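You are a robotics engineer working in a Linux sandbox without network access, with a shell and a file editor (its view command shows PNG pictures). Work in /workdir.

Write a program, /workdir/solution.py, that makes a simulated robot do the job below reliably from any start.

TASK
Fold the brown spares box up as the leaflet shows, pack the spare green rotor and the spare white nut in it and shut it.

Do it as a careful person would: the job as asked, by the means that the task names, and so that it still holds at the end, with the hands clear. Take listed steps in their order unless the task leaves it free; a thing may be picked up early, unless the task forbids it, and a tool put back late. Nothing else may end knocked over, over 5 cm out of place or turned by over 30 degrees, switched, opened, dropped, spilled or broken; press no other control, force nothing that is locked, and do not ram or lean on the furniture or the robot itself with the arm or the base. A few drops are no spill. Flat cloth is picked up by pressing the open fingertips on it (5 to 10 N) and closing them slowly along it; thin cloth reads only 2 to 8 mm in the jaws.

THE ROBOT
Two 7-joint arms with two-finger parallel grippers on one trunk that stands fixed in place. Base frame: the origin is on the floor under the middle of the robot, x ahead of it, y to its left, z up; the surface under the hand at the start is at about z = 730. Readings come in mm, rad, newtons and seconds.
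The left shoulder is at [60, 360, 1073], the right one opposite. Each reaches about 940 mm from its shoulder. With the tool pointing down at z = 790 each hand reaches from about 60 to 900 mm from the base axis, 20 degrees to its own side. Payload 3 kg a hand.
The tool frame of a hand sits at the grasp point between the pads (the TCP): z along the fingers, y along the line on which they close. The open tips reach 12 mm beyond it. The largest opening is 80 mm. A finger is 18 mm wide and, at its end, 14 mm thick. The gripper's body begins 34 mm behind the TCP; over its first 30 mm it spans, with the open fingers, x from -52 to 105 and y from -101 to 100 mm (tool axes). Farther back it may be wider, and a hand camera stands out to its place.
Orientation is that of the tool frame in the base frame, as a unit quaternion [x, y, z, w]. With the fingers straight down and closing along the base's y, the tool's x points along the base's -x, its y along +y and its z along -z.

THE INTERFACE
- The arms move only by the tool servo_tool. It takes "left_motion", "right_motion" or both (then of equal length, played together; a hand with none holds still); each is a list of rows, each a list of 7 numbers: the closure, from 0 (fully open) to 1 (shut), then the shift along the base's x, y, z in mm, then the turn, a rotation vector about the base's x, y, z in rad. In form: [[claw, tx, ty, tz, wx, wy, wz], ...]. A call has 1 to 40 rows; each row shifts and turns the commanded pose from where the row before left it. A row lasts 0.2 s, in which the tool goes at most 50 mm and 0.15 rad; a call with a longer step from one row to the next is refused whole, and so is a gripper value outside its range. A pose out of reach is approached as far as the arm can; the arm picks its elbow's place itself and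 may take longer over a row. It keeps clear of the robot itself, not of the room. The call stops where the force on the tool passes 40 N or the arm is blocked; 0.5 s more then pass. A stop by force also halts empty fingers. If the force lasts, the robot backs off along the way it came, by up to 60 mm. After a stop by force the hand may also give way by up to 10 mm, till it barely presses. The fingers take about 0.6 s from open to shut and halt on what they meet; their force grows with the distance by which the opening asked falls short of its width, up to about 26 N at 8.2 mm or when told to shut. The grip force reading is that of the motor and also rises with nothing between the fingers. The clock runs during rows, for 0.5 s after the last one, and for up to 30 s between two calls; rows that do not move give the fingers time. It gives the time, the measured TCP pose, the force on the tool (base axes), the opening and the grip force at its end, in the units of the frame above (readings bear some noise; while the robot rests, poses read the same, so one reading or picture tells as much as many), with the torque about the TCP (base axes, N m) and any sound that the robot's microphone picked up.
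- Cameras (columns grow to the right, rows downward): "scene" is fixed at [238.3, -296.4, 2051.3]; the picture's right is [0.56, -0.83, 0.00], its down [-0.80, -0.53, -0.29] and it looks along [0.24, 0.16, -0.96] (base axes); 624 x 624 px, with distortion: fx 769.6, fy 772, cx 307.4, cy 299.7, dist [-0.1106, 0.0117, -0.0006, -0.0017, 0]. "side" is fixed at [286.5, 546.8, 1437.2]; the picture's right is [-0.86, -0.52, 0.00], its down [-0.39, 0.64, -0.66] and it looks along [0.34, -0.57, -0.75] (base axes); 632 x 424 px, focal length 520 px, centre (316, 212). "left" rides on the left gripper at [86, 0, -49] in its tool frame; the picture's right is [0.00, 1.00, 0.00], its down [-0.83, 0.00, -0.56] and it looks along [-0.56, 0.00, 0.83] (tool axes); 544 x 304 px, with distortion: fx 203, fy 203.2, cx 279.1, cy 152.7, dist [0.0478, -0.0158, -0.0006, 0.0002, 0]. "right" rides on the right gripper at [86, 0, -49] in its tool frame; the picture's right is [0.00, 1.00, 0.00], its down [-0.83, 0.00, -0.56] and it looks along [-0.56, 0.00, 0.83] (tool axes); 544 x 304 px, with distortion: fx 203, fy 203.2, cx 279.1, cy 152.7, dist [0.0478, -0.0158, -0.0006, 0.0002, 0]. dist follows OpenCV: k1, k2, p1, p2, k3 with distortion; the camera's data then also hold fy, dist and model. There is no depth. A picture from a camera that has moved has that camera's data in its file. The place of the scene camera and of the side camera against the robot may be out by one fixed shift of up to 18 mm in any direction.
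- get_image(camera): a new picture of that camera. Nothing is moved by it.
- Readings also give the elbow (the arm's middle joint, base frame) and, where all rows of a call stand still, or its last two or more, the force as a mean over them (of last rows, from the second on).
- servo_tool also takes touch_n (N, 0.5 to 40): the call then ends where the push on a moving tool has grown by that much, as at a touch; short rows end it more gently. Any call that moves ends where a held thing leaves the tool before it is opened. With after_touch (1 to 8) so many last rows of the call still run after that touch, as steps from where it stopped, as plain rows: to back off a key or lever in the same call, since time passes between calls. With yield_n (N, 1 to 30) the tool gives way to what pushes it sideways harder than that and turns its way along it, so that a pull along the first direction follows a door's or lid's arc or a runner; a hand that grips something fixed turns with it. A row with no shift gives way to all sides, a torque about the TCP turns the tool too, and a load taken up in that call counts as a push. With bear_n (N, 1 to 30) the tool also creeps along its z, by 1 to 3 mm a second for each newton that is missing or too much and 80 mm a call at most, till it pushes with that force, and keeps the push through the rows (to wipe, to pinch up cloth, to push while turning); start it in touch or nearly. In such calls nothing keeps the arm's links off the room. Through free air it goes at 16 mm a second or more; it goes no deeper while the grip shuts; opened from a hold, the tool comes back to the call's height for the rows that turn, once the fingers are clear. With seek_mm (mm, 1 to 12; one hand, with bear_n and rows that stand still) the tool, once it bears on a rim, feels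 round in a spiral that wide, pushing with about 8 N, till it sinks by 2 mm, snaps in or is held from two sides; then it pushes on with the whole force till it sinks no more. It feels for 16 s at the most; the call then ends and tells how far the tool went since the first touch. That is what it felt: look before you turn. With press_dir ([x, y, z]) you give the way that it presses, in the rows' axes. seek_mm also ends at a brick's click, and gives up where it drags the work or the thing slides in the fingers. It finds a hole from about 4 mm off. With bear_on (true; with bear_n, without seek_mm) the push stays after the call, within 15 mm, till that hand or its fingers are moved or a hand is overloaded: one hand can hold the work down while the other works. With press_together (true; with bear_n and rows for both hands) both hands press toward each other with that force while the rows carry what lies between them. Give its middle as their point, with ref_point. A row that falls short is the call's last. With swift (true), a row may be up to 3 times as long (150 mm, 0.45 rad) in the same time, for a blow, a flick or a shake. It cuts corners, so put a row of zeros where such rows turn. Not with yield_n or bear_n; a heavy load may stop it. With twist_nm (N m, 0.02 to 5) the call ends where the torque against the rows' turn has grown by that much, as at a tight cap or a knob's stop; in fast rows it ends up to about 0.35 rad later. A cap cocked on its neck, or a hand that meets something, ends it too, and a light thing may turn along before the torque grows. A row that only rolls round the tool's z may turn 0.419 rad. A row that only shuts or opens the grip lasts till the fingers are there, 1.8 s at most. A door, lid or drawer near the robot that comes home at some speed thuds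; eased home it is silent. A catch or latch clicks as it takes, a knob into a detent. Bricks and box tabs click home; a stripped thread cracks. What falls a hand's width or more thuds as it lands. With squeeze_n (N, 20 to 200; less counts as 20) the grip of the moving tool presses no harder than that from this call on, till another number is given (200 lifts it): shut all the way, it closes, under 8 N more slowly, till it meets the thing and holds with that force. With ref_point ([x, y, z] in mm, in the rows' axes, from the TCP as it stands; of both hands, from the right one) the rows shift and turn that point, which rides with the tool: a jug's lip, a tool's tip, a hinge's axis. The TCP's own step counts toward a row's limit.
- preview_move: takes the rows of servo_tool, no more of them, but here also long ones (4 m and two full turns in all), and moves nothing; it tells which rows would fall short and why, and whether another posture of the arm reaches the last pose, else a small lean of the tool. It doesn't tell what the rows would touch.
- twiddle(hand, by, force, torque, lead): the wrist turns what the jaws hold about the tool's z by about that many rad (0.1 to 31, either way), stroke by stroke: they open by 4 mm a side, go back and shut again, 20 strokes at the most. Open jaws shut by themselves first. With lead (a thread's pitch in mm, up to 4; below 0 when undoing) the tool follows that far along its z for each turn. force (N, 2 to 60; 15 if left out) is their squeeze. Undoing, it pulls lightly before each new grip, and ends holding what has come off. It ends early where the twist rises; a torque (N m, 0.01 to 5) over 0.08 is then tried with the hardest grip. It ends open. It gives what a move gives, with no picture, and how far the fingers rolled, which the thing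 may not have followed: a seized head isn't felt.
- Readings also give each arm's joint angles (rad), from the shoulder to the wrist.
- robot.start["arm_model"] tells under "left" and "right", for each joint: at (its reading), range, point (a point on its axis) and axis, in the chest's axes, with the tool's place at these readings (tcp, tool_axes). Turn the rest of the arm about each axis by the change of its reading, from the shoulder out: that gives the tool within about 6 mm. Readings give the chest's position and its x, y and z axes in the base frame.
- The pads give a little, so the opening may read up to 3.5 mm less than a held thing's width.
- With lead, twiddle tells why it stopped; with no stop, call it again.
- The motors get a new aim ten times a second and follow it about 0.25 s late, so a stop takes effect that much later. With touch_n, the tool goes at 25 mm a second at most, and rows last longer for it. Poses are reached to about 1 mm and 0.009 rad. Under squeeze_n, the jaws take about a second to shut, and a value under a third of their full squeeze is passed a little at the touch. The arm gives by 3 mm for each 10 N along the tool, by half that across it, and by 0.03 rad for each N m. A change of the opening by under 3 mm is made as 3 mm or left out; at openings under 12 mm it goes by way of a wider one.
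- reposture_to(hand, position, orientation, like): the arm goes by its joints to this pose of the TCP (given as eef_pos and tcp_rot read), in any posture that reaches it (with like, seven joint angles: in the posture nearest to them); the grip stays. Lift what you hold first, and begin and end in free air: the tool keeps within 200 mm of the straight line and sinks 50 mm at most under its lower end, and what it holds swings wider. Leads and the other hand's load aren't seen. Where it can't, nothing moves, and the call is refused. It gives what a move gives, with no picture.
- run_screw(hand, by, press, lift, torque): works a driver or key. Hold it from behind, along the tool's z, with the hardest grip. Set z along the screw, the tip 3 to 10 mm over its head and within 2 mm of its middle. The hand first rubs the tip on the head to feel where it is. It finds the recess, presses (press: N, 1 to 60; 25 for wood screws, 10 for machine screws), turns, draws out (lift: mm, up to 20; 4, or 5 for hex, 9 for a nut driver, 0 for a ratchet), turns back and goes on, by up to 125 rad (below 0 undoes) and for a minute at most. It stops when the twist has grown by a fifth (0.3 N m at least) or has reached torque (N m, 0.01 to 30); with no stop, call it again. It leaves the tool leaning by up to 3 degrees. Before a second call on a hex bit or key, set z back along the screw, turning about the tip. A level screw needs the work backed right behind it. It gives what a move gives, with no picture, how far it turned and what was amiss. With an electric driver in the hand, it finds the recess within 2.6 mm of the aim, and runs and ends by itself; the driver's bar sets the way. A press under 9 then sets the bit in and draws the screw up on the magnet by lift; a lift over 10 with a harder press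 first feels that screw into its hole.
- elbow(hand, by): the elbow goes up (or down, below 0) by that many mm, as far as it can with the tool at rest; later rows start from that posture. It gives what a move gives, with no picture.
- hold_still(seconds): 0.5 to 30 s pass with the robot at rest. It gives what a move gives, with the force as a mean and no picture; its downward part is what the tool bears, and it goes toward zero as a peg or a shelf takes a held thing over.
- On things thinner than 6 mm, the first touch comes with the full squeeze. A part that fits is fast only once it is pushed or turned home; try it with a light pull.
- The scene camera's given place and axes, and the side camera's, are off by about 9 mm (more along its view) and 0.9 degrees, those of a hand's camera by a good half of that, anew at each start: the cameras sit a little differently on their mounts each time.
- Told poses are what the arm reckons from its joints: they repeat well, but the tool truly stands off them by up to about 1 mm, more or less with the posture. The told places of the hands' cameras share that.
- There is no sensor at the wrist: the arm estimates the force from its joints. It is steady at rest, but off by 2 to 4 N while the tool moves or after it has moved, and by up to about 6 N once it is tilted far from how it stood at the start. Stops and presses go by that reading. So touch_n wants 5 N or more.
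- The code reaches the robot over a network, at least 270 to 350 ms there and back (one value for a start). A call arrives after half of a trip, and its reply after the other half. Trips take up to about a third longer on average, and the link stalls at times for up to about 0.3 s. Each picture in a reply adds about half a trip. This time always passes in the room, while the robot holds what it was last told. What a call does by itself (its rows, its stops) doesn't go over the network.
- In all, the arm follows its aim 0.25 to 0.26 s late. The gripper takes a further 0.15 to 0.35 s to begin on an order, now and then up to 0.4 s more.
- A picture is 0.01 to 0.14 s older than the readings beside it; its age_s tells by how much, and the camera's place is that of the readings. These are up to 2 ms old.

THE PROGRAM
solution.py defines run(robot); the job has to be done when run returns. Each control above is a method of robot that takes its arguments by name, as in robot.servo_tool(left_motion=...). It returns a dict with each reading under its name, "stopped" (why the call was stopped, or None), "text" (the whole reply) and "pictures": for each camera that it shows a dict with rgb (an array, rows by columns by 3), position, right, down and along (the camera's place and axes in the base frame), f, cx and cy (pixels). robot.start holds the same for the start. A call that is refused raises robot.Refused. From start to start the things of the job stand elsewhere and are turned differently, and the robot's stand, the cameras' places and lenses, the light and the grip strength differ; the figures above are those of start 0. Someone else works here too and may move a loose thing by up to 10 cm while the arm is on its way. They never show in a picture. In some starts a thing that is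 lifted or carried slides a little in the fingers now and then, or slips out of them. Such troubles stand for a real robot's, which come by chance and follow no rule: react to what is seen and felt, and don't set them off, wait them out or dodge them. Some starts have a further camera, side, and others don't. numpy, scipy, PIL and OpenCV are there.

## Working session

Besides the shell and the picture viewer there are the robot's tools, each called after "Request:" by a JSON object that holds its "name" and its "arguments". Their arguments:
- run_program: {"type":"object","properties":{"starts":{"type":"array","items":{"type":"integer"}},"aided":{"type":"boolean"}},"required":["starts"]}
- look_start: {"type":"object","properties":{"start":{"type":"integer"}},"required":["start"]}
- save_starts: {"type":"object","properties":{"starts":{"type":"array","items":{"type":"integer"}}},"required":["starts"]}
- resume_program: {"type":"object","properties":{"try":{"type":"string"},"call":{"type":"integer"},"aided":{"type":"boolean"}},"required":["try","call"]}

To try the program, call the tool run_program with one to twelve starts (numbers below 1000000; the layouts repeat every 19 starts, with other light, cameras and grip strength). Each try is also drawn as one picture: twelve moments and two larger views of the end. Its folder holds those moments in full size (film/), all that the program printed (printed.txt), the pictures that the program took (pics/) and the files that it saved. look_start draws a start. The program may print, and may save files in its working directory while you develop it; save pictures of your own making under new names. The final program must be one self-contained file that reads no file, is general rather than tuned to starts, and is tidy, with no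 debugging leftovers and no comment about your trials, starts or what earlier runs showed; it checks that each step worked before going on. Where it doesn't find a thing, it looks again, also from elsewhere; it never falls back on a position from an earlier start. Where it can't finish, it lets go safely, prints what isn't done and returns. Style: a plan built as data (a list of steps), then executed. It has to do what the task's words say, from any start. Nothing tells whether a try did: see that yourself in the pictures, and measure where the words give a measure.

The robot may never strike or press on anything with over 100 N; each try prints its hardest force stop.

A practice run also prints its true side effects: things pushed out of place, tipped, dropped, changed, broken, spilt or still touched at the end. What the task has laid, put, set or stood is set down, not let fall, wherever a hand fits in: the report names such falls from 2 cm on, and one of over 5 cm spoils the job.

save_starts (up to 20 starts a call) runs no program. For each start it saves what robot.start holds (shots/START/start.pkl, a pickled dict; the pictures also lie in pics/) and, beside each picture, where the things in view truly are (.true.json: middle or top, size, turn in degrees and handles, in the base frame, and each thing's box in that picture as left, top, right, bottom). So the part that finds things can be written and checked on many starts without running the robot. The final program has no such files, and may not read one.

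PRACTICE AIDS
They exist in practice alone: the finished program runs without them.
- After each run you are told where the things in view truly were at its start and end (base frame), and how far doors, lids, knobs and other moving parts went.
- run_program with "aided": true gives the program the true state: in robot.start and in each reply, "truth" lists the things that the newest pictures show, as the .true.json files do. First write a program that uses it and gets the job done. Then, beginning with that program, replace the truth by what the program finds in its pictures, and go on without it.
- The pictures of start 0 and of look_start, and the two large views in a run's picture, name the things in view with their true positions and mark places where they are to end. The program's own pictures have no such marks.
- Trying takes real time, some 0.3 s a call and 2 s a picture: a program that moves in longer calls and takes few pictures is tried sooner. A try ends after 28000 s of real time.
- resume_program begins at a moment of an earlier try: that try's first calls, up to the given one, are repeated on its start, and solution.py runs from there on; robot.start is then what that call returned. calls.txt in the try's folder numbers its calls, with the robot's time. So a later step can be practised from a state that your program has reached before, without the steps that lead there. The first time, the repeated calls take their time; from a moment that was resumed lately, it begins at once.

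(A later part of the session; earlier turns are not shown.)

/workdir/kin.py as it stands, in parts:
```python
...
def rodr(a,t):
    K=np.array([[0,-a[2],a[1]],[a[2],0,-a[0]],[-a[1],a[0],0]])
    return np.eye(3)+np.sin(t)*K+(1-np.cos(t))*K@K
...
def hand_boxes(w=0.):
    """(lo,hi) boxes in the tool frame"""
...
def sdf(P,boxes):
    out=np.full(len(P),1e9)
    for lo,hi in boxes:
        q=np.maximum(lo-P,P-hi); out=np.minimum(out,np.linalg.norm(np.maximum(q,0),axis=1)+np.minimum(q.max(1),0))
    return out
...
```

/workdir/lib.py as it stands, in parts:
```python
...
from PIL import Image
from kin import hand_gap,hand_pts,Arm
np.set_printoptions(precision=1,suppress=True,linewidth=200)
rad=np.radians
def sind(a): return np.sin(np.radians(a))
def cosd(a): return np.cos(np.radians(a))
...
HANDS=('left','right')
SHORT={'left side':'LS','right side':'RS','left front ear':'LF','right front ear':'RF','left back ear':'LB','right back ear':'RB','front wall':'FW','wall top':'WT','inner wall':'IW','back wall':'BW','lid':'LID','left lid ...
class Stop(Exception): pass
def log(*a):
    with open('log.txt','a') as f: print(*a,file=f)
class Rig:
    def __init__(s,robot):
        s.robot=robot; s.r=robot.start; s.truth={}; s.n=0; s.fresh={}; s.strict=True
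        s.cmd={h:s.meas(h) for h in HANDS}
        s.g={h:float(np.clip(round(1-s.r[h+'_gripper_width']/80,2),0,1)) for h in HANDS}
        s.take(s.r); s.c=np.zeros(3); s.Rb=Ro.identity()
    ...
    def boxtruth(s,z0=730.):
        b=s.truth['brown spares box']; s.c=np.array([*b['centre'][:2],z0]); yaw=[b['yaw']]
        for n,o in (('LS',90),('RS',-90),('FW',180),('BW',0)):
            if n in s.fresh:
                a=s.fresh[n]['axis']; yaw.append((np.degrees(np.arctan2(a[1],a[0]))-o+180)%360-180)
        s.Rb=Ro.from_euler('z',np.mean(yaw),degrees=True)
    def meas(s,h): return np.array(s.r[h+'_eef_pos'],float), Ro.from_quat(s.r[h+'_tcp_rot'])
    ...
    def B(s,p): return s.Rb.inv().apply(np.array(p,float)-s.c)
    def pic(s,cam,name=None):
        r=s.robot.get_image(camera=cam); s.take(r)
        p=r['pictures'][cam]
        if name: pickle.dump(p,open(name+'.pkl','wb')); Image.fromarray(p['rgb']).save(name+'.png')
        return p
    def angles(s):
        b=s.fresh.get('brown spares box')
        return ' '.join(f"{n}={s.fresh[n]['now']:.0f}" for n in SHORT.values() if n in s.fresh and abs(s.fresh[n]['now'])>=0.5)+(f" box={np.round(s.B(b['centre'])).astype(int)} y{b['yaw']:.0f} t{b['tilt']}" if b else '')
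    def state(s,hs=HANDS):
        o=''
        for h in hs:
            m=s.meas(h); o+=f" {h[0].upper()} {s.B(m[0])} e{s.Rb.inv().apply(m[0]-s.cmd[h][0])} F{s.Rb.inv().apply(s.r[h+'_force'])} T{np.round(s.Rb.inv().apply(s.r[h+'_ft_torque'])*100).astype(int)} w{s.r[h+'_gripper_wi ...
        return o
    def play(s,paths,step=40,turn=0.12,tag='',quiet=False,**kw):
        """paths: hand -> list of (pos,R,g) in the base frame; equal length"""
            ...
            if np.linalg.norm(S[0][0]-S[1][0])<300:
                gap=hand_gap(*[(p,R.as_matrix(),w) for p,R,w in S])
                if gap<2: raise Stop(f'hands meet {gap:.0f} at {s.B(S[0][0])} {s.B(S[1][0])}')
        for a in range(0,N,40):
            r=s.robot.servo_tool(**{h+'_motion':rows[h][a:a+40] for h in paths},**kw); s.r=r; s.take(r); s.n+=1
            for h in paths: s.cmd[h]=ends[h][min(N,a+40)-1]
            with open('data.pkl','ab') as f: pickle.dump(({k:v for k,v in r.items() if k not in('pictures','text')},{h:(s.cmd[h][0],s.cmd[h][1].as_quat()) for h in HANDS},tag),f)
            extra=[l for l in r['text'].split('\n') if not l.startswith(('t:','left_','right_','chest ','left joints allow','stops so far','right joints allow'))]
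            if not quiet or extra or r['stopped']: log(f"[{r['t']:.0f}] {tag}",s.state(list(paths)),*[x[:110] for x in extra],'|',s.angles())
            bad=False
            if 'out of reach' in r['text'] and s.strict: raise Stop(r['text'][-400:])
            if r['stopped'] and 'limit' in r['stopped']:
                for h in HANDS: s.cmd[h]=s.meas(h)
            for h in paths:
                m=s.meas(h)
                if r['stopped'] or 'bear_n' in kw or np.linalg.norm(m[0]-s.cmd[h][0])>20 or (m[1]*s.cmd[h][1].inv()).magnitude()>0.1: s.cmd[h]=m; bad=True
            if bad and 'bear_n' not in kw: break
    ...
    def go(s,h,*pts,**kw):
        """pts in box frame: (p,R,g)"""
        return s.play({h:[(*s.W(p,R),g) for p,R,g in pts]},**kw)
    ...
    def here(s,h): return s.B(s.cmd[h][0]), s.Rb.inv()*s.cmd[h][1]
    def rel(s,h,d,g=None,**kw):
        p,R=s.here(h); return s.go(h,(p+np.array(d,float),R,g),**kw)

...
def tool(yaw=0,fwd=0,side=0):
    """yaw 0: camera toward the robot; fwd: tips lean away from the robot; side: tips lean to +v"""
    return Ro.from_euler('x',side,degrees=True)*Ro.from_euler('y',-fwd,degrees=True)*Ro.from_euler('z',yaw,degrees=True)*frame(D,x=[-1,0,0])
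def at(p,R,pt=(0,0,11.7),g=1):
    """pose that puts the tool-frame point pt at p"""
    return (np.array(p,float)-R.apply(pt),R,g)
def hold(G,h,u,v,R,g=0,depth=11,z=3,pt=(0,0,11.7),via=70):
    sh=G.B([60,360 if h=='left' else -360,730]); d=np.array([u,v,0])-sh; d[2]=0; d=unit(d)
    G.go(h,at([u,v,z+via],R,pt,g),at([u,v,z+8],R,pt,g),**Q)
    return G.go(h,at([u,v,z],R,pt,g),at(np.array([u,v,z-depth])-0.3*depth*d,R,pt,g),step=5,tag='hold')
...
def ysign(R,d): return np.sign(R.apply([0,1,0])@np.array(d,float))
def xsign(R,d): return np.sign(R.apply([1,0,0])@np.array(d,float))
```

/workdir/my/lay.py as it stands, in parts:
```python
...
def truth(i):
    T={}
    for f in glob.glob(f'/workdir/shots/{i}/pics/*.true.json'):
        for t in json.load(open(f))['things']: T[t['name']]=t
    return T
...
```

View /workdir/my/a.png

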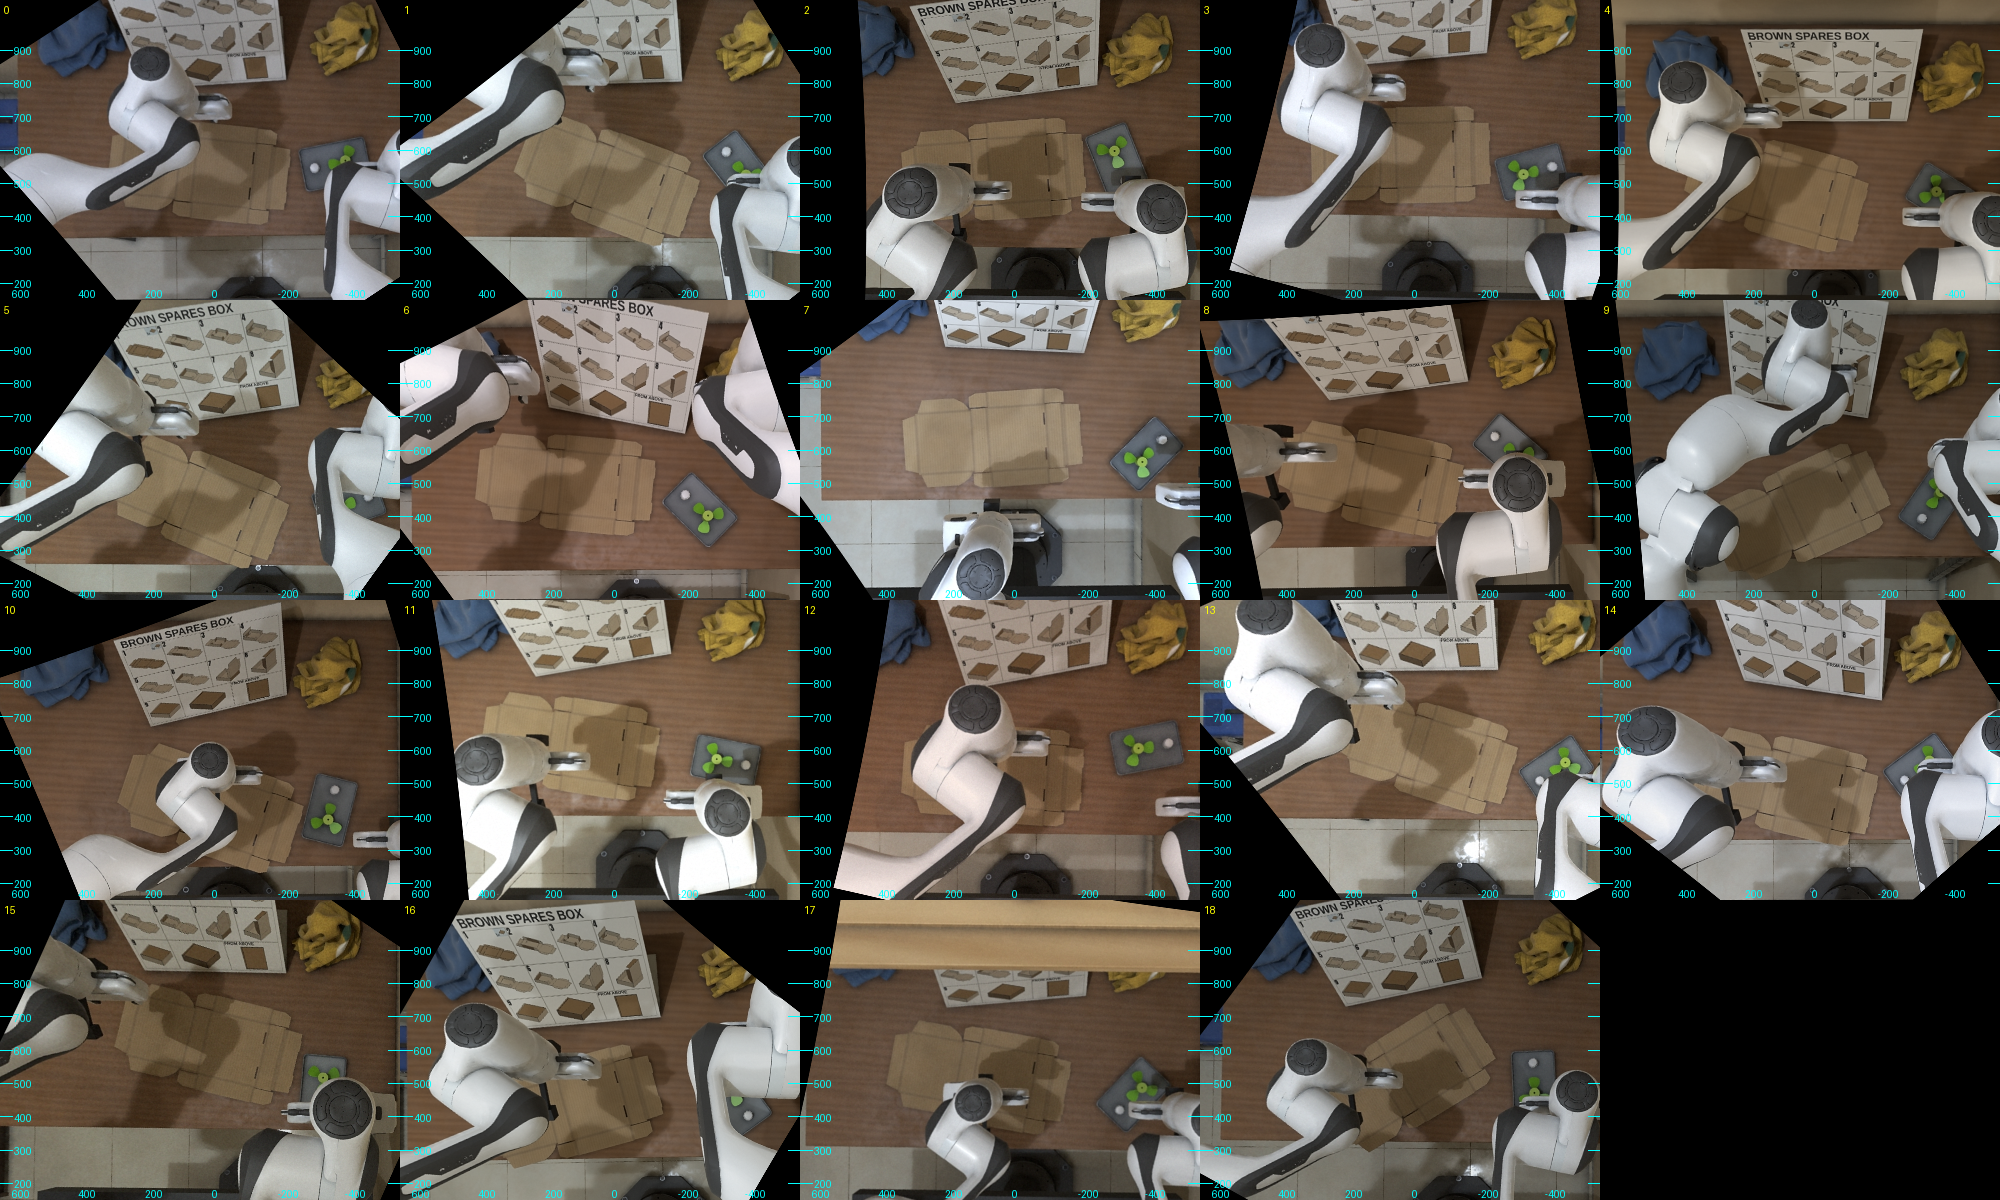

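```bash
cd /workdir; cat > prim.py <<'E'
from lib import *
OWN={'left':-90,'right':90}
SG={'left':1,'right':-1}
def own(h,lean=0): return tool(OWN[h],0,-SG[h]*lean)
def park(G,h):
    p,R=G.here(h)
    G.go(h,([p[0],p[1],max(p[2],110)],R,None),**Q)
    G.play({h:[(np.array([420,SG[h]*430,950.]),own(h),None)]},**Q)
def refresh(G):
    G.pic('scene'); G.boxtruth()
def drag(G,x,y,yaw=0):
    h='left'; R=own(h)
    hold(G,h,0,40,R,depth=7)
    p,Rw=G.cmd[h]; turn=Ro.from_euler('z',yaw,degrees=True)*G.Rb.inv()
    G.play({h:[(np.array([x,y,730.])+turn.apply(p-G.c),turn*Rw,0)]},step=10,turn=0.04,tag='drag')
    G.boxtruth(); G.rel(h,[0,0,40],**Q); G.boxtruth()
def heel(G,h,H,o,L,R,name,dl=7,gap=0.7,top=50,lead=None):
    H=np.array(H,float); o=np.array([*o,0.]); pt=(0,14*ysign(R,-o),11.7)
    def P(s,z): return at(np.r_[H,z]+o*s,R,pt,1)
    G.go(h,P(L-22,70),P(L-22,8),**Q)
    G.go(h,P(L-22,0.5),step=3,tag='touch')
    zc=G.B(G.meas(h)[0])[2]-11.7
    for k in range(3):
        G.go(h,P(L-22,9),P(L+5,9),P(L+5,zc-3+gap+1.5),step=10,**Q) if k==0 else G.go(h,P(L+5,20),P(L+5,9),P(L+5,zc-3+gap+1.5),step=10,**Q)
        z=zc-3+gap+1.5
        for j in range(3):
            e=G.B(G.meas(h)[0])[2]-11.7-(zc-3+gap)
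            if abs(e)<0.25: break
            z-=e; G.go(h,P(L+5,z),step=4,**Q)
        log(f'  zc {zc:.1f} j {j} e {e:.1f}')
        r=G.go(h,P(L-1,z),P(L-dl,z+0.5),step=3,tag='press')
        if r['stopped']: return False
        G.go(h,*[P((L-dl)*cosd(a),z+(L-dl)*sind(a)+min(a/5,2.5)) for a in np.linspace(7,top,7)],step=10,tag='arc')
        G.go(h,P(L+6,L*sind(top)),**Q)
        if G.truth[name]['now']>10: return True
def sweep(G,h,H,o,L,R,name,stops,g=0,r=None):
    """inner pad of the outer finger"""
    H=np.array(H,float); o=np.array([*o,0.]); pt=(0,40*(1-g)*ysign(R,o),11.7); r=r or L-8
    def P(s,z): return at(np.r_[H,z]+o*s,R,pt,g)
    def A(a):
        if a<=80: return P(L*cosd(a)+1.5*sind(a)-2,max(6,1.4+L*sind(a)-10))
        return P(r*cosd(a)-1.5*sind(a),1.4+r*sind(a)-1.5*cosd(a))
    p,_=G.here(h)
    G.go(h,(p*[1,1,0]+[0,0,62],R,g),P(L+5,50),P(L+5,50),P(L+5,6),**Q)
    a0=G.truth[name]['now']
    for a1 in stops:
        G.go(h,*[A(a) for a in np.linspace(a0,a1,int(abs(a1-a0)/8)+2)[1:]],step=10,tag=f'{a1}'); a0=a1
    G.go(h,*[A(a) for a in np.arange(a0,80,-12)],P(18,L-3),P(18,80),step=12,tag='free')
E
cat > solution.py <<'E'
import sys; sys.path.insert(0,'/workdir')
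from prim import *
def run(robot):
    G=Rig(robot); G.boxtruth()
    park(G,'left'); refresh(G)
    drag(G,475,20)
    hold(G,'left',0,60,own('left',10),depth=12,z=4.5,via=30); G.boxtruth()
    R=own('right')
    G.go('right',at([120,-200,120],R),**Q)
    if not heel(G,'right',(96.5,-55),(1,0),48.5,R,'RS'): return
    sweep(G,'right',(96.5,-55),(1,0),48.5,R,'RS',(60,110,135,143))
    G.rel('left',[0,0,70],**Q); G.rel('left',[0,60,0],**Q); G.boxtruth()
    hold(G,'right',0,-55,own('right',10),depth=12,z=4.5); G.boxtruth()
    R=own('left')
    if not heel(G,'left',(-96.5,55),(-1,0),48.5,R,'LS'): return
    sweep(G,'left',(-96.5,55),(-1,0),48.5,R,'LS',(60,110,135,143))
    G.rel('right',[0,0,70],tag='end')
E
```

```text
(no output)
```

Request:
{"name": "run_program", "arguments": {"starts": [0], "aided": true}}

```text
start 0: the program ran to its end; ended at 77 s after 41 calls; force stops 1, the hardest at 40 N; side effects: none; picture: runs/027_start0/film.png
truly, at the start (base frame, mm): brown spares box middle [541.0, -29.0, 731.0], turned -7.0 degrees; spare green rotor middle [562.0, -396.0, 746.0], turned -139.0 degrees; brown spares box inside top [541.0, -27.0, 733.0], turned -7.0 degrees; spare white nut middle [550.0, -301.0, 743.0], turned -169.0 degrees; brown spares box right side middle [661.0, -43.0, 731.0], turned to 0.0 degrees (shut 90.0, open 0.0); brown spares box right back ear middle [674.0, 69.0, 731.0], turned to 0.0 degrees (shut 90.0, open 0.0); brown spares box back wall middle [554.0, 83.0, 731.0], turned to -0.0 degrees (shut 90.0, open 0.0); brown spares box right front ear middle [647.0, -157.0, 731.0], turned to -0.0 degrees (shut 90.0, open 0.0); brown spares box front wall middle [528.0, -142.0, 731.0], turned to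 -0.0 degrees (shut 90.0, open 0.0); brown spares box wall top middle [525.0, -169.0, 731.0], turned to -0.0 degrees (shut 90.0, open 0.0); brown spares box left side middle [421.0, -15.0, 731.0], turned to 0.0 degrees (shut 90.0, open 0.0); brown spares box right lid wing middle [677.0, 181.0, 731.0], turned to 0.0 degrees (shut 90.0, open 0.0); spares box leaflet middle [903.0, -4.0, 863.0], turned -87.0 degrees; brown spares box lid middle [567.0, 191.0, 731.0], turned to 0.0 degrees (shut 90.0, open 0.0); brown spares box inner wall middle [521.0, -196.0, 731.0], turned to 0.0 degrees (shut 90.0, open 0.0); brown spares box left back ear middle [435.0, 97.0, 731.0], turned to 0.0 degrees (shut 90.0, open 0.0)
truly, at the end (base frame, mm): brown spares box middle [516.0, -1.0, 732.0], turned -12.0 degrees; spare green rotor middle [562.0, -396.0, 746.0], turned -139.0 degrees; brown spares box inside top [516.0, 0.0, 733.0], turned -12.0 degrees; spare white nut middle [550.0, -301.0, 743.0], turned -169.0 degrees; brown spares box left side middle [404.0, 23.0, 748.0], turned to 42.5 degrees (shut 90.0, open 0.0); brown spares box left back ear middle [428.0, 133.0, 748.0], turned to 0.1 degrees (shut 90.0, open 0.0); brown spares box front wall middle [492.0, -112.0, 732.0], turned to 0.0 degrees (shut 90.0, open 0.0); brown spares box wall top middle [486.0, -139.0, 732.0], turned to -0.0 degrees (shut 90.0, open 0.0); brown spares box left front ear middle [380.0, -89.0, 748.0], turned to 0.0 degrees (shut 90.0, open 0.0); brown spares box inner wall middle [480.0, -165.0, 732.0], turned to -0.0 degrees (shut 90.0, open 0.0); brown spares box back wall middle [540.0, 109.0, 731.0], turned to -0.0 degrees (shut 90.0, open 0.0); brown spares box right side middle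 [619.0, -24.0, 754.0], turned to 68.4 degrees (shut 90.0, open 0.0); brown spares box right front ear middle [594.0, -136.0, 754.0], turned to 0.0 degrees (shut 90.0, open 0.0); brown spares box left lid wing middle [456.0, 242.0, 732.0], turned to 0.0 degrees (shut 90.0, open 0.0); brown spares box lid middle [563.0, 215.0, 731.0], turned to -0.0 degrees (shut 90.0, open 0.0); brown spares box right back ear middle [643.0, 87.0, 754.0], turned to 0.1 degrees (shut 90.0, open 0.0)
truly, parts that move: brown spares box right side turns from 90 (shut) to 0 (open) degrees: 0 at the start, 0 to 128.3 on the way, 68.4 at the end; brown spares box right back ear turns from 90 (shut) to 0 (open) degrees: 0 at the start, 0 to 0.1 on the way, 0.1 at the end; brown spares box back wall turns from 90 (shut) to 0 (open) degrees: -0 at the start, -0 to -0 on the way, -0 at the end; brown spares box right front ear turns from 90 (shut) to 0 (open) degrees: -0 at the start, -0 to -0 on the way, 0 at the end; brown spares box front wall turns from 90 (shut) to 0 (open) degrees: -0 at the start, -0 to 0.1 on the way, 0 at the end; brown spares box wall top turns from 90 (shut) to 0 (open) degrees: -0 at the start, -0 to -0 on the way, -0 at the end; brown spares box left side turns from 90 (shut) to 0 (open) degrees: 0 at the start, 0 to 52.8 on the way, 42.5 at the end; brown spares box right lid wing turns from 90 (shut) to 0 (open) degrees: 0 at the start, 0 to 0 on the way, 0 at the end
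```

```bash
cd /workdir; my/L
```

```text
/workdir/runs/027_start0
[10] hold  L [-0.4 40.7 14.5] e[ 1.4 -0.3  6.8] F[ 0.2 -0.6 10.8] T[10 21  6] w80.0 f0 |  box=[0 0 1] y-7 t0
[13] drag  L [-75.3  79.8  14.6] e[ 2.9 -1.4  6.9] F[ 3.7 -3.2 12.8] T[14 29  4] w79.2 f0 |  box=[-53  30   1] y-7 t0
[17] hold  L [-0.8 63.  15.6] e[ 2.4 -0.7 11.6] F[-1.1 -2.7 23.1] T[31 31 11] w80.0 f0 |  box=[0 0 1] y-7 t0
[24] touch  R [135.9 -55.1  14.9] e[-1.1 -0.1  2.7] F[-2.6 -2.1  3.6] T[ 0 -9  5] w0.0 f20 |  box=[0 0 1] y-7 t0
  zc 3.2 j 1 e 0.1
[29] press  R [154.7 -56.9  14.4] e[ 2.7 -1.9  1. ] F[ 8.1 -1.  -2.8] T[ 15 -17 -12] w0.0 f20 | RS=2 box=[-2  1  1] y-7 t0
[31] arc  R [139.2 -57.   48.2] e[ 2. -2.  1.] F[ 6.4 -3.4 -2.5] T[ 25 -13  -3] w0.0 f20 | RS=47 box=[-2  1  1] y-7 t0
[36] 60  R [ 82.5 -55.8  47.4] e[ 2.5 -0.8  2.3] F[ 7.6  0.1 -0.4] T[-3 -9  8] w80.0 f0 | RS=54 box=[-2  1  1] y-7 t0
[39] 110  R [ 41.4 -56.1  53.1] e[ 0.1 -1.1  1.4] F[ 1.2 -0.5  1. ] T[  6 -26  -9] w80.0 f0 | RS=103 box=[-5  0  1] y-9 t0
[40] 135  R [ 27.5 -55.   45.5] e[0.7 0.  2.7] F[ 0.8 -1.9  0.7] T[ 28 -47  -1] w80.0 f0 | RS=126 box=[-5  0  1] y-9 t0
[42] 143  R [ 25.8 -55.2  43.9] e[ 2.6 -0.2  5.2] F[ 4.1 -2.1  5.7] T[ 14 -53  -8] w80.0 f0 | RS=128 box=[-5  0  1] y-9 t0
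[45] free  R [ 73.  -55.6  91.6] e[-1.5 -0.6 -0.1] F[ 1.6 -0.4 -4.2] T[-13  20 -15] w80.0 f0 | RS=103 box=[-5  0  1] y-9 t0
[51] hold  R [ -1.3 -57.5  15.9] e[ 1.2  2.1 11.9] F[-0.2 -2.2 25.5] T[ 5 26  8] w80.0 f0 | RS=69 box=[0 0 1] y-8 t0
[55] touch  L [-137.9   56.1   14.9] e[-0.9  1.1  2.7] F[-2.7  1.6  5.8] T[-7 -2  6] w0.0 f20 | RS=69 box=[0 0 1] y-8 t0
  zc 3.2 j 1 e 0.1
[59] press  L [-156.3   56.6   12.4] e[-4.3  1.6  0.1] F[-11.4  -0.8   2.5] T[-1  6 -5] w0.0 f20 | RS=69 box=[1 0 1] y-9 t0
[62] arc  L [-141.5   57.    46.3] e[-4.3  2.   0.2] F[-9.   2.1  0.4] T[ 2  1 -9] w0.0 f20 | LS=45 RS=69 box=[ 2 -1  1] y-9 t0
[67] 60  L [-84.8  56.2  46.5] e[-4.8  1.2  1.4] F[-11.8   1.3   5.4] T[ 10  28 -18] w80.0 f0 | LS=52 RS=69 box=[ 2 -1  1] y-9 t0
[69] 110  L [-53.6  55.7  54.4] e[-12.4   0.7   2.7] F[-0.4 -1.4 -1.3] T[30 -5 -7] w80.0 f0 stopped in row 7 (right hand): the force on the tool passed its limit at 40 N (the readings are from after the | LS=53 RS=68 box
[71] 135  L [-27.7  54.7  41.8] e[-0.9 -0.3 -1. ] F[-2.5 -0.5 -0.4] T[ 12 -19   3] w80.0 f0 | LS=42 RS=68 box=[30 -5  2] y-12 t0
[72] 143  L [-24.2  54.6  38.4] e[-1.  -0.4 -0.3] F[-1.5  0.2 -0.8] T[  6 -10   2] w80.0 f0 | LS=42 RS=68 box=[30 -5  1] y-12 t0
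[75] free  L [-76.   54.8  91.1] e[-1.5 -0.2 -0.6] F[-1.3 -0.5 -0.1] T[15 -7 -3] w80.0 f0 | LS=42 RS=68 box=[30 -5  2] y-12 t0
[76] end  R [ -0.3 -58.   85.5] e[-2.  -0.4 -2.7] F[ 1.4 -0.3 -5.3] T[-2 18 -7] w80.0 f0 | LS=42 RS=68 box=[30 -5  2] y-12 t0
```

```bash
cd /workdir; C=400 my/L 6 | cut -c150-400; python3 -c "
from PIL import Image
im=Image.open('runs/027_start0/film.png'); print(im.size); im.crop((0,600,1280,1000)).resize((1600,500)).save('my/a.png')"
```

```text
ed its limit at 40 N (the readings are from after the | LS=53 RS=68 box=[30 -5  2] y-12 t0




(1280, 1000)
```

View /workdir/my/a.png

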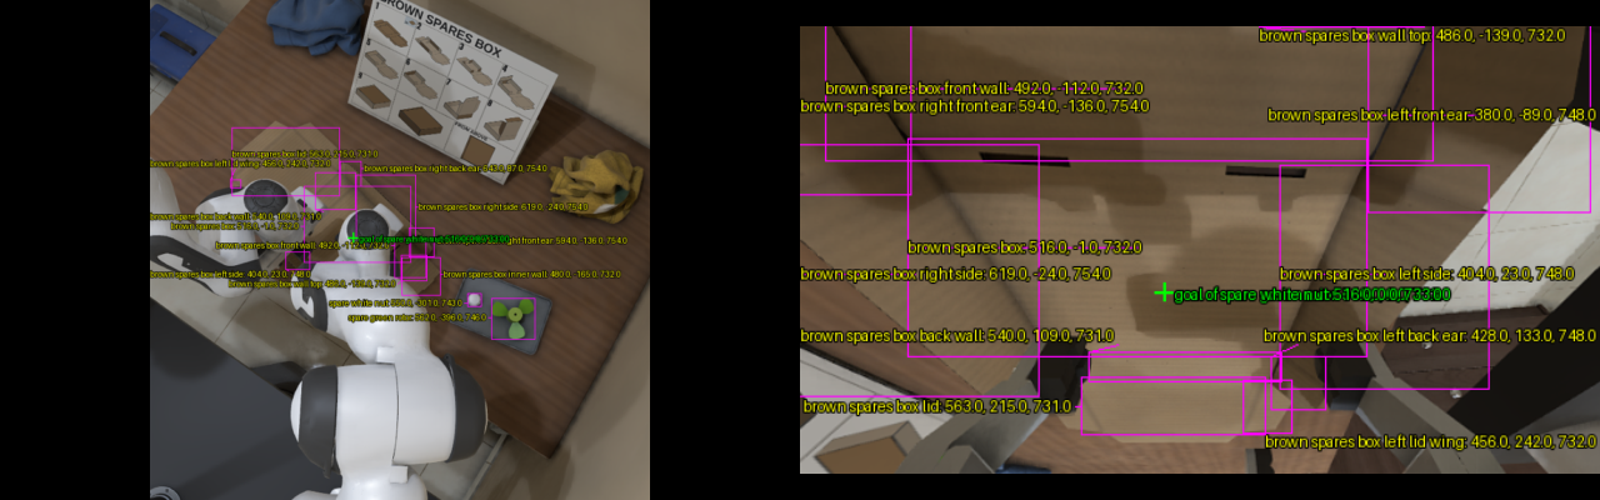

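```bash
cd /workdir; python3 - <<'E'
s=open('lib.py').read()
s=s.replace("s.state(list(paths))","s.state(HANDS if s.both else list(paths))").replace("s.strict=True","s.strict=True; s.both=False")
s=s.replace("x[:110] for x in extra","x[:s.w] for x in extra").replace("s.both=False","s.both=False; s.w=110")
open('lib.py','w').write(s)
E
cat > my/C <<'E'
#!/bin/bash
# call number of the last call that ended at or before time $1 in try $2
d=$(ls -d /workdir/runs/${2:-*}* | tail -1); awk -v t=$1 '$2<=t+0.6{l=$0} END{print l}' $d/calls.txt
E
chmod +x my/C; head -3 runs/027_start0/calls.txt; sed -n 24,34p runs/027_start0/calls.txt
cat > solution.py <<'E'
import sys; sys.path.insert(0,'/workdir')
from prim import *
def run(robot):
    G=Rig(robot); refresh(G); G.w=400
    hold(G,'right',0,-55,own('right',10),depth=12,z=4.5); G.boxtruth()
    R=own('left')
    if not heel(G,'left',(-96.5,55),(-1,0),48.5,R,'LS'): return
    G.both=True
    sweep(G,'left',(-96.5,55),(-1,0),48.5,R,'LS',(30,45,60,70,80,90,100,110,120,130,140,150))
    G.rel('right',[0,0,70],tag='end')
E
```

```text
1 0.9 s servo_tool
2 4.5 s servo_tool
3 4.9 s get_image
24 46.1 s servo_tool
25 47.3 s servo_tool
26 49.1 s servo_tool
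27 51.0 s servo_tool
28 53.2 s servo_tool
29 54.6 s servo_tool
30 56.5 s servo_tool
31 57.5 s servo_tool
32 59.3 s servo_tool
33 61.6 s servo_tool
34 62.6 s servo_tool
```

Request:
{"name": "resume_program", "arguments": {"try": "027_start0", "call": 25, "aided": true}}

```text
start 0: the program ran to its end; ended at 87 s after 27 calls; force stops 1, the hardest at 40 N; side effects: none; picture: runs/028_start0/film.png
truly, at the start (base frame, mm): brown spares box middle [541.0, -29.0, 731.0], turned -7.0 degrees; spare green rotor middle [562.0, -396.0, 746.0], turned -139.0 degrees; brown spares box inside top [541.0, -27.0, 733.0], turned -7.0 degrees; spare white nut middle [550.0, -301.0, 743.0], turned -169.0 degrees; brown spares box right side middle [661.0, -43.0, 731.0], turned to 0.0 degrees (shut 90.0, open 0.0); brown spares box right back ear middle [674.0, 69.0, 731.0], turned to 0.0 degrees (shut 90.0, open 0.0); brown spares box back wall middle [554.0, 83.0, 731.0], turned to -0.0 degrees (shut 90.0, open 0.0); brown spares box right front ear middle [647.0, -157.0, 731.0], turned to -0.0 degrees (shut 90.0, open 0.0); brown spares box front wall middle [528.0, -142.0, 731.0], turned to -0.0 degrees (shut 90.0, open 0.0); brown spares box wall top middle [525.0, -169.0, 731.0], turned to -0.0 degrees (shut 90.0, open 0.0); brown spares box left side middle [421.0, -15.0, 731.0], turned to 0.0 degrees (shut 90.0, open 0.0); brown spares box right lid wing middle [677.0, 181.0, 731.0], turned to 0.0 degrees (shut 90.0, open 0.0); spares box leaflet middle [903.0, -4.0, 863.0], turned -87.0 degrees; brown spares box lid middle [567.0, 191.0, 731.0], turned to 0.0 degrees (shut 90.0, open 0.0); brown spares box inner wall middle [521.0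, -196.0, 731.0], turned to 0.0 degrees (shut 90.0, open 0.0); brown spares box left back ear middle [435.0, 97.0, 731.0], turned to 0.0 degrees (shut 90.0, open 0.0)
truly, at the end (base frame, mm): brown spares box middle [517.0, 3.0, 732.0], turned -10.0 degrees; spare green rotor middle [562.0, -396.0, 746.0], turned -139.0 degrees; brown spares box inside top [518.0, 4.0, 733.0], turned -10.0 degrees; spare white nut middle [550.0, -301.0, 743.0], turned -169.0 degrees; brown spares box left side middle [405.0, 21.0, 749.0], turned to 45.0 degrees (shut 90.0, open 0.0); brown spares box left back ear middle [424.0, 133.0, 748.0], turned to 0.1 degrees (shut 90.0, open 0.0); brown spares box front wall middle [499.0, -109.0, 732.0], turned to 0.0 degrees (shut 90.0, open 0.0); brown spares box wall top middle [494.0, -136.0, 732.0], turned to -0.0 degrees (shut 90.0, open 0.0); brown spares box left front ear middle [386.0, -92.0, 748.0], turned to 0.0 degrees (shut 90.0, open 0.0); brown spares box inner wall middle [490.0, -163.0, 732.0], turned to -0.0 degrees (shut 90.0, open 0.0); brown spares box back wall middle [536.0, 114.0, 731.0], turned to -0.0 degrees (shut 90.0, open 0.0); brown spares box right front ear middle [602.0, -128.0, 754.0], turned to 0.0 degrees (shut 90.0, open 0.0); brown spares box right side middle [621.0, -15.0, 754.0], turned to 68.5 degrees (shut 90.0, open 0.0); brown spares box left lid wing middle [445.0, 242.0, 732.0], turned to 0.0 degrees (shut 90.0, open 0.0); brown spares box lid middle [554.0, 221.0, 731.0], turned to 0.0 degrees (shut 90.0, open 0.0); brown spares box right back ear middle [640.0, 96.0, 754.0], turned to 0.1 degrees (shut 90.0, open 0.0)
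truly, parts that move: brown spares box right side turns from 90 (shut) to 0 (open) degrees: 0 at the start, 0 to 128.3 on the way, 68.5 at the end; brown spares box right back ear turns from 90 (shut) to 0 (open) degrees: 0 at the start, 0 to 0.1 on the way, 0.1 at the end; brown spares box back wall turns from 90 (shut) to 0 (open) degrees: -0 at the start, -0 to -0 on the way, -0 at the end; brown spares box right front ear turns from 90 (shut) to 0 (open) degrees: -0 at the start, -0 to -0 on the way, 0 at the end; brown spares box front wall turns from 90 (shut) to 0 (open) degrees: -0 at the start, -0 to 0.1 on the way, 0 at the end; brown spares box wall top turns from 90 (shut) to 0 (open) degrees: -0 at the start, -0 to -0 on the way, -0 at the end; brown spares box left side turns from 90 (shut) to 0 (open) degrees: 0 at the start, 0 to 88.9 on the way, 45 at the end; brown spares box right lid wing turns from 90 (shut) to 0 (open) degrees: 0 at the start, 0 to 0 on the way, 0 at the end
```

```bash
cd /workdir; C=600 my/L
```

```text
/workdir/runs/028_start0
[52] hold  R [ -0.3 -56.5  15.9] e[ 2.3  3.1 11.9] F[ 0.2  3.1 22.1] T[-36  49  14] w80.0 f0 | RS=69 box=[0 0 1] y-8 t0
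[55] touch  L [-137.1   54.8   14.9] e[-0.1 -0.2  2.7] F[-3.4  0.6  6.9] T[22  9 10] w0.0 f20 | RS=69 box=[0 0 1] y-8 t0
  zc 3.2 j 2 e 0.3
[62] press  L [-155.6   55.7   12.5] e[-3.6  0.7 -0.1] F[-10.    0.1   2.1] T[ 9  2 -4] w0.0 f20 | RS=69 box=[ 1 -1  1] y-9 t0
[64] arc  L [-140.8   56.    46.4] e[-3.6  1.   0. ] F[-9.8  1.   3.1] T[ 19   3 -13] w0.0 f21 | LS=45 RS=69 box=[ 2 -1  1] y-9 t0
[69] 30  L [-98.3  54.8  27.7] e[-1.  -0.2  0.4] F[-4.4 -1.3 -0.5] T[  9 -21  -6] w80.0 f0 R [  0.8 -57.3  16. ] e[ 3.3  2.3 12. ] F[ 0.7  2.2 22.8] T[-39  43 -27] w79.8 f0 | LS=24 RS=69 box=[ 2 -1  1] y-9 t0
[70] 45  L [-92.6  55.   37.3] e[-2.8  0.  -0.1] F[-9.7  0.9  1.7] T[-10 -10 -10] w80.0 f0 R [  0.8 -57.3  16. ] e[ 3.3  2.3 12. ] F[ 0.7  2.3 22.7] T[-38  41 -26] w79.8 f0 | LS=38 RS=69 box=[ 2 -1  1] y-9 t0
[71] 60  L [-83.6  54.7  46.2] e[-3.5 -0.3  1.1] F[-11.1   1.4   5. ] T[  1  15 -17] w80.0 f1 R [  0.8 -57.3  16. ] e[ 3.3  2.3 12. ] F[ 0.6  2.4 22.8] T[-39  39 -25] w79.8 f0 | LS=53 RS=69 box=[ 2 -1  1] y-9 t0
[72] 70  L [-74.5  54.4  50.4] e[-2.1 -0.6  1.7] F[-6.9 -0.3  3.9] T[ 4 17 -8] w80.0 f0 R [  0.9 -57.3  16. ] e[ 3.4  2.3 12. ] F[ 0.4  2.5 23.2] T[-40  38 -27] w79.8 f0 | LS=66 RS=69 box=[ 2 -1  1] y-9 t0
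[74] 80  L [-66.1  54.1  53.1] e[-1.7 -0.9  2.2] F[-6.6 -1.2  5.1] T[14 11 -7] w80.0 f0 R [  0.9 -57.3  16. ] e[ 3.4  2.3 12. ] F[ 1.   2.4 22.7] T[-38  41 -27] w79.8 f0 | LS=77 RS=69 box=[ 2 -1  1] y-9 t0
[75] 90  L [-56.1  54.2  55.1] e[-1.1 -0.8  1.5] F[-3.8  0.   2.6] T[ 6 25  2] w80.0 f0 R [  0.9 -57.3  16. ] e[ 3.4  2.3 12. ] F[ 0.4  2.1 23.4] T[-39  41 -28] w79.8 f0 | LS=89 RS=69 box=[ 2 -1  1] y-9 t0
[76] 100  L [-50.8  54.7  55.2] e[-2.8 -0.3  2. ] F[-1.5 -0.6 -1.4] T[17 -9  4] w80.0 f0 R [  1.6 -57.7  16.3] e[ 4.2  1.9 12.3] F[-0.7 -1.6 -2.9] T[ 14 -17 -19] w80.0 f0 stopped in row 2 (right hand): the force on the tool passed its limit at 40 N (the readings are from after the stop); the commanded pose is now the measured one | LS=45 RS=68 box=[32 -1  1] y-10 t0
[78] 110  L [-42.1  55.1  51. ] e[-0.9  0.1 -0.7] F[-0.4 -0.9  0.3] T[14  2 10] w80.0 f0 R [  1.3 -57.6  16.3] e[-0.3  0.1  0. ] F[-0.8 -1.9 -1. ] T[ 15 -14 -16] w80.0 f0 | LS=45 RS=68 box=[30 -1  1] y-10 t0
[79] 120  L [-36.3  55.   47.7] e[-1.4  0.  -1.2] F[-0.7  0.1 -1.1] T[ 6 -9 10] w80.0 f0 R [  1.3 -57.5  16.3] e[-0.3  0.2  0. ] F[-0.8 -1.1 -1.3] T[ 17 -16 -11] w80.0 f0 | LS=45 RS=68 box=[30 -1  1] y-10 t0
[80] 130  L [-30.5  54.8  45.1] e[-1.2 -0.2  0. ] F[-0.4  0.2 -1.4] T[ 5 -9  8] w80.0 f0 R [  1.3 -57.5  16.3] e[-0.3  0.2  0. ] F[-1.2 -1.2 -0.3] T[ 14 -15 -17] w80.0 f0 | LS=45 RS=68 box=[30 -1  1] y-10 t0
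[81] 140  L [-25.4  55.5  39.8] e[-0.9  0.5 -0.5] F[-1.4  0.1 -0.6] T[ 14 -19  12] w80.0 f0 R [  1.3 -57.5  16.3] e[-0.3  0.2  0. ] F[-0.9 -1.2 -1.2] T[ 16 -16 -18] w80.0 f0 | LS=45 RS=68 box=[30 -1  1] y-10 t0
[82] 150  L [-22.1  54.9  34. ] e[-1.4 -0.1 -0.6] F[-2.6 -0.4 -0.2] T[ 28 -35  13] w80.0 f0 R [  1.3 -57.5  16.3] e[-0.3  0.2  0. ] F[-1.2 -1.3 -1. ] T[ 15 -16 -16] w80.0 f0 | LS=45 RS=68 box=[30 -1  1] y-10 t0
[86] free  L [-76.2  54.9  91.3] e[-1.7 -0.1 -0.4] F[-1.7 -1.6  0.3] T[ 28 -14  -3] w80.0 f0 R [  1.3 -57.5  16.3] e[-0.3  0.2  0. ] F[-1.1 -1.  -1.1] T[ 15 -17 -14] w80.0 f0 | LS=45 RS=68 box=[30 -1  1] y-10 t0
[87] end  L [-75.6  54.9  91. ] e[-1.1 -0.1 -0.7] F[-2.9 -1.4  1. ] T[ 25 -23   0] w80.0 f0 R [  1.3 -58.2  85.8] e[-0.3 -0.6 -0.5] F[-0.1  0.6 -1.8] T[-15  -5 -11] w80.0 f0 | LS=45 RS=68 box=[30 -1  2] y-10 t0
```

```bash
cd /workdir; cat > card.py <<'E'
import numpy as np
from kin import rodr
ZH=1.5
def mir(P): return [(-u,v) for u,v in P]
_side=[(96.5,-86),(145,-86),(145,86),(96.5,86)]
_fe=[(99.5,-86),(99.5,-146.5),(132,-146.5),(143,-127),(143,-86)]
_be=[(99.5,86),(143,86),(143,141.5),(99.5,141.5)]
_wing=[(92,143),(108,151),(124,168),(133,188),(133,283),(92,298)]
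# name: parent, hinge point, outward direction, outline
PANELS={'base':(None,(0,0),(1,0),[(-96.5,-89),(96.5,-89),(96.5,89),(-96.5,89)]),
 'RS':('base',(96.5,0),(1,0),_side),'LS':('base',(-96.5,0),(-1,0),mir(_side)),
 'RF':('RS',(120,-86),(0,-1),_fe),'LF':('LS',(-120,-86),(0,-1),mir(_fe)),
 'RB':('RS',(120,86),(0,1),_be),'LB':('LS',(-120,86),(0,1),mir(_be)),
 'FW':('base',(0,-89),(0,-1),[(-97.5,-89),(-97.5,-137),(97.5,-137),(97.5,-89)]),
 'WT':('FW',(0,-137),(0,-1),[(-96,-137),(-96,-144),(96,-144),(96,-137)]),
 'IW':('WT',(0,-144),(0,-1),[(-94,-144),(-94,-191),(94,-191),(94,-144)]),
 'BW':('base',(0,89),(0,1),[(-97,89),(97,89),(97,137),(-97,137)]),
 'LID':('BW',(0,137),(0,1),[(-92,137),(92,137),(92,305.6),(-92,305.6)]),
 'RW':('LID',(92,220),(1,0),_wing),'LW':('LID',(-92,220),(-1,0),mir(_wing)),
 'FL':('LID',(0,305.6),(0,1),[(-88,305.6),(88,305.6),(76,346),(-76,346)])}
def frames(ang):
    T={}
    for n,(par,H,o,_) in PANELS.items():
        if par is None: T[n]=(np.eye(3),np.zeros(3)); continue
        R0,t0=T[par]; H=np.array([*H,ZH]); R=rodr(np.array([o[1],-o[0],0.]),np.radians(ang.get(n,0)))
        T[n]=(R0@R,t0+R0@(H-R@H))
    return T
def _fill(P,d=5):
    import cv2
    P=np.array(P,float); out=[]
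    for a,b in zip(P,np.roll(P,-1,0)): out+=list(np.linspace(a,b,int(np.linalg.norm(b-a)/2.5)+2))
    lo,hi=P.min(0),P.max(0)
    out+=[(u,v) for u in np.arange(lo[0],hi[0],d) for v in np.arange(lo[1],hi[1],d) if cv2.pointPolygonTest(P.astype('f4'),(u,v),False)>0]
    return np.c_[np.array(out),np.full(len(out),ZH)]
PTS={n:_fill(p[3]) for n,p in PANELS.items()}
def cloud(ang):
    T=frames(ang); return {n:PTS[n]@T[n][0].T+T[n][1] for n in PANELS}
def clearance(ang,p,R,w,lim=3):
    from kin import hand_boxes,sdf
    B=hand_boxes(w); names=['tip','tip','fing','fing','body','body','cube','cam','wrist']; out={}
    for n,P in cloud(ang).items():
        Q=(P-p)@R; Q=Q[np.abs(Q).max(1)<170]
        if not len(Q): continue
        for b,k in zip(B,names):
            if k=='tip' and n=='base': continue
            d=sdf(Q,[b]).min()-1.5
            if d<lim: out[k+'-'+n]=min(d,out.get(k+'-'+n,9))
    return out
E
python3 - <<'E'
s=open('lib.py').read()
s=s.replace("from kin import hand_gap,hand_pts,Arm","from kin import hand_gap,hand_pts,Arm\nimport card")
s=s.replace("    def state(s,hs=HANDS):","""    def ang(s): return {n:s.truth[n]['now'] for n in SHORT.values() if n in s.truth}
    def near(s):
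        b=s.truth.get('brown spares box'); o=''
        if not b: return o
        c=np.array([*b['centre'][:2],730.]); Rb=Ro.from_euler('z',b['yaw'],degrees=True).inv()
        for h in HANDS:
            p,R=s.meas(h); d=card.clearance(s.ang(),Rb.apply(p-c),(Rb*R).as_matrix(),s.r[h+'_gripper_width'],2)
            o+=''.join(f" {h[0].upper()}:{k}{v:.0f}" for k,v in d.items() if not k.startswith('tip'))
        return o
    def state(s,hs=HANDS):""")
s=s.replace("'|',s.angles())","'|',s.angles(),s.near())")
s=s.replace("""o+=f" {h[0].upper()} {s.B(m[0])} e{s.Rb.inv().apply(m[0]-s.cmd[h][0])} F{s.Rb.inv().apply(s.r[h+'_force'])} T{np.round(s.Rb.inv().apply(s.r[h+'_ft_torque'])*100).astype(int)} w{s.r[h+'_gripper_width']} f{s.r[h+'_finger_force']:.0f}\"""",
"""o+=f" {h[0].upper()} {I(s.B(m[0]))} e {I(s.Rb.inv().apply(m[0]-s.cmd[h][0]))} F {I(s.Rb.inv().apply(s.r[h+'_force']))}"+(f" w{s.r[h+'_gripper_width']:.1f} f{s.r[h+'_finger_force']:.0f}" if 0.3<s.r[h+'_gripper_width']<79 else '')""")
s=s.replace("class Stop(","def I(v): return ','.join(str(int(round(x))) for x in v)\nclass Stop(")
s=s.replace("""f" box={np.round(s.B(b['centre'])).astype(int)} y{b['yaw']:.0f} t{b['tilt']}\"""","""f" box={I(s.B(b['centre']))} y{b['yaw']:.0f}"+(f" t{b['tilt']}" if b['tilt'] else '')""")
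s=s.replace("""if n in s.fresh and abs(s.fresh[n]['now'])>=0.5)""","""if n in s.fresh and s.news(n))""")
s=s.replace("    def angles(s):","""    def news(s,n):
        a=s.fresh[n]['now']
        if abs(a-s.told.get(n,0))>=1: s.told[n]=a; return True
    def angles(s):""").replace("s.both=False;","s.both=False; s.told={};")
open('lib.py','w').write(s)
s=open('prim.py').read()
s=s[:s.index('def sweep')]+'''def sweep(G,h,H,o,L,R,name,stops,eng=7,face='y'):
    H=np.array(H,float); o=np.array([*o,0.]); r=L-eng
    pt=(0,14*ysign(R,-o),11.7) if face=='y' else (9*xsign(R,-o),0,11.7)
    def P(s,z): return at(np.r_[H,z]+o*s,R,pt,1)
    def A(a):
        if a<=85: return P(L*cosd(a)+1.5*sind(a)-3,max(4,1.5+L*sind(a)-eng))
        return P(r*cosd(a)-1.0*sind(a),1.5+r*sind(a)-1.5*cosd(a)-2*max(0,-cosd(a)))
    a0=G.truth[name]['now']; p,_=G.here(h)
    G.go(h,(p*[1,1,0]+[0,0,max(p[2],L*sind(a0)+20)],R,1),P(L*cosd(a0)+10,L*sind(a0)+10),P(L*cosd(a0)+10,max(4,1.5+L*sind(a0)-eng)),**Q)
    for a1 in stops:
        G.go(h,*[A(a) for a in np.linspace(a0,a1,int(abs(a1-a0)/8)+2)[1:]],step=10,tag=f'{a1}'); a0=a1
    G.go(h,*[A(a) for a in np.arange(a0,88,-12)],P(22,L-3),P(22,80),step=12,tag='free')
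'''
s=s.replace("hold(G,h,0,40,R,depth=7)","hold(G,h,0,40,R,depth=11)")
open('prim.py','w').write(s)
E
cat > solution.py <<'E'
import sys; sys.path.insert(0,'/workdir')
from prim import *
def run(robot):
    G=Rig(robot); G.boxtruth()
    park(G,'left'); refresh(G)
    drag(G,475,20); drag(G,475,20)
    hold(G,'left',-62,30,tool(0,10,0),depth=12,z=4.5,via=30); G.boxtruth()
    R=own('right')
    G.go('right',at([120,-200,120],R),**Q)
    if not heel(G,'right',(96.5,-40),(1,0),48.5,R,'RS'): return
    sweep(G,'right',(96.5,-40),(1,0),48.5,R,'RS',(60,85,110,135,143))
    G.rel('left',[0,0,70],**Q); G.go('left',at([-170,120,100],own('left')),**Q); G.boxtruth()
    G.go('right',at([70,-40,90],tool(180,5,0)),**Q)
    hold(G,'right',70,-30,tool(180,5,0),depth=12,z=4); G.boxtruth()
    R=own('left')
    if not heel(G,'left',(-96.5,45),(-1,0),48.5,R,'LS'): return
    sweep(G,'left',(-96.5,45),(-1,0),48.5,R,'LS',(60,85,110,135,143))
    G.rel('right',[0,0,70],tag='end')
E
python3 -c "import prim"
```

```text
(no output)
```

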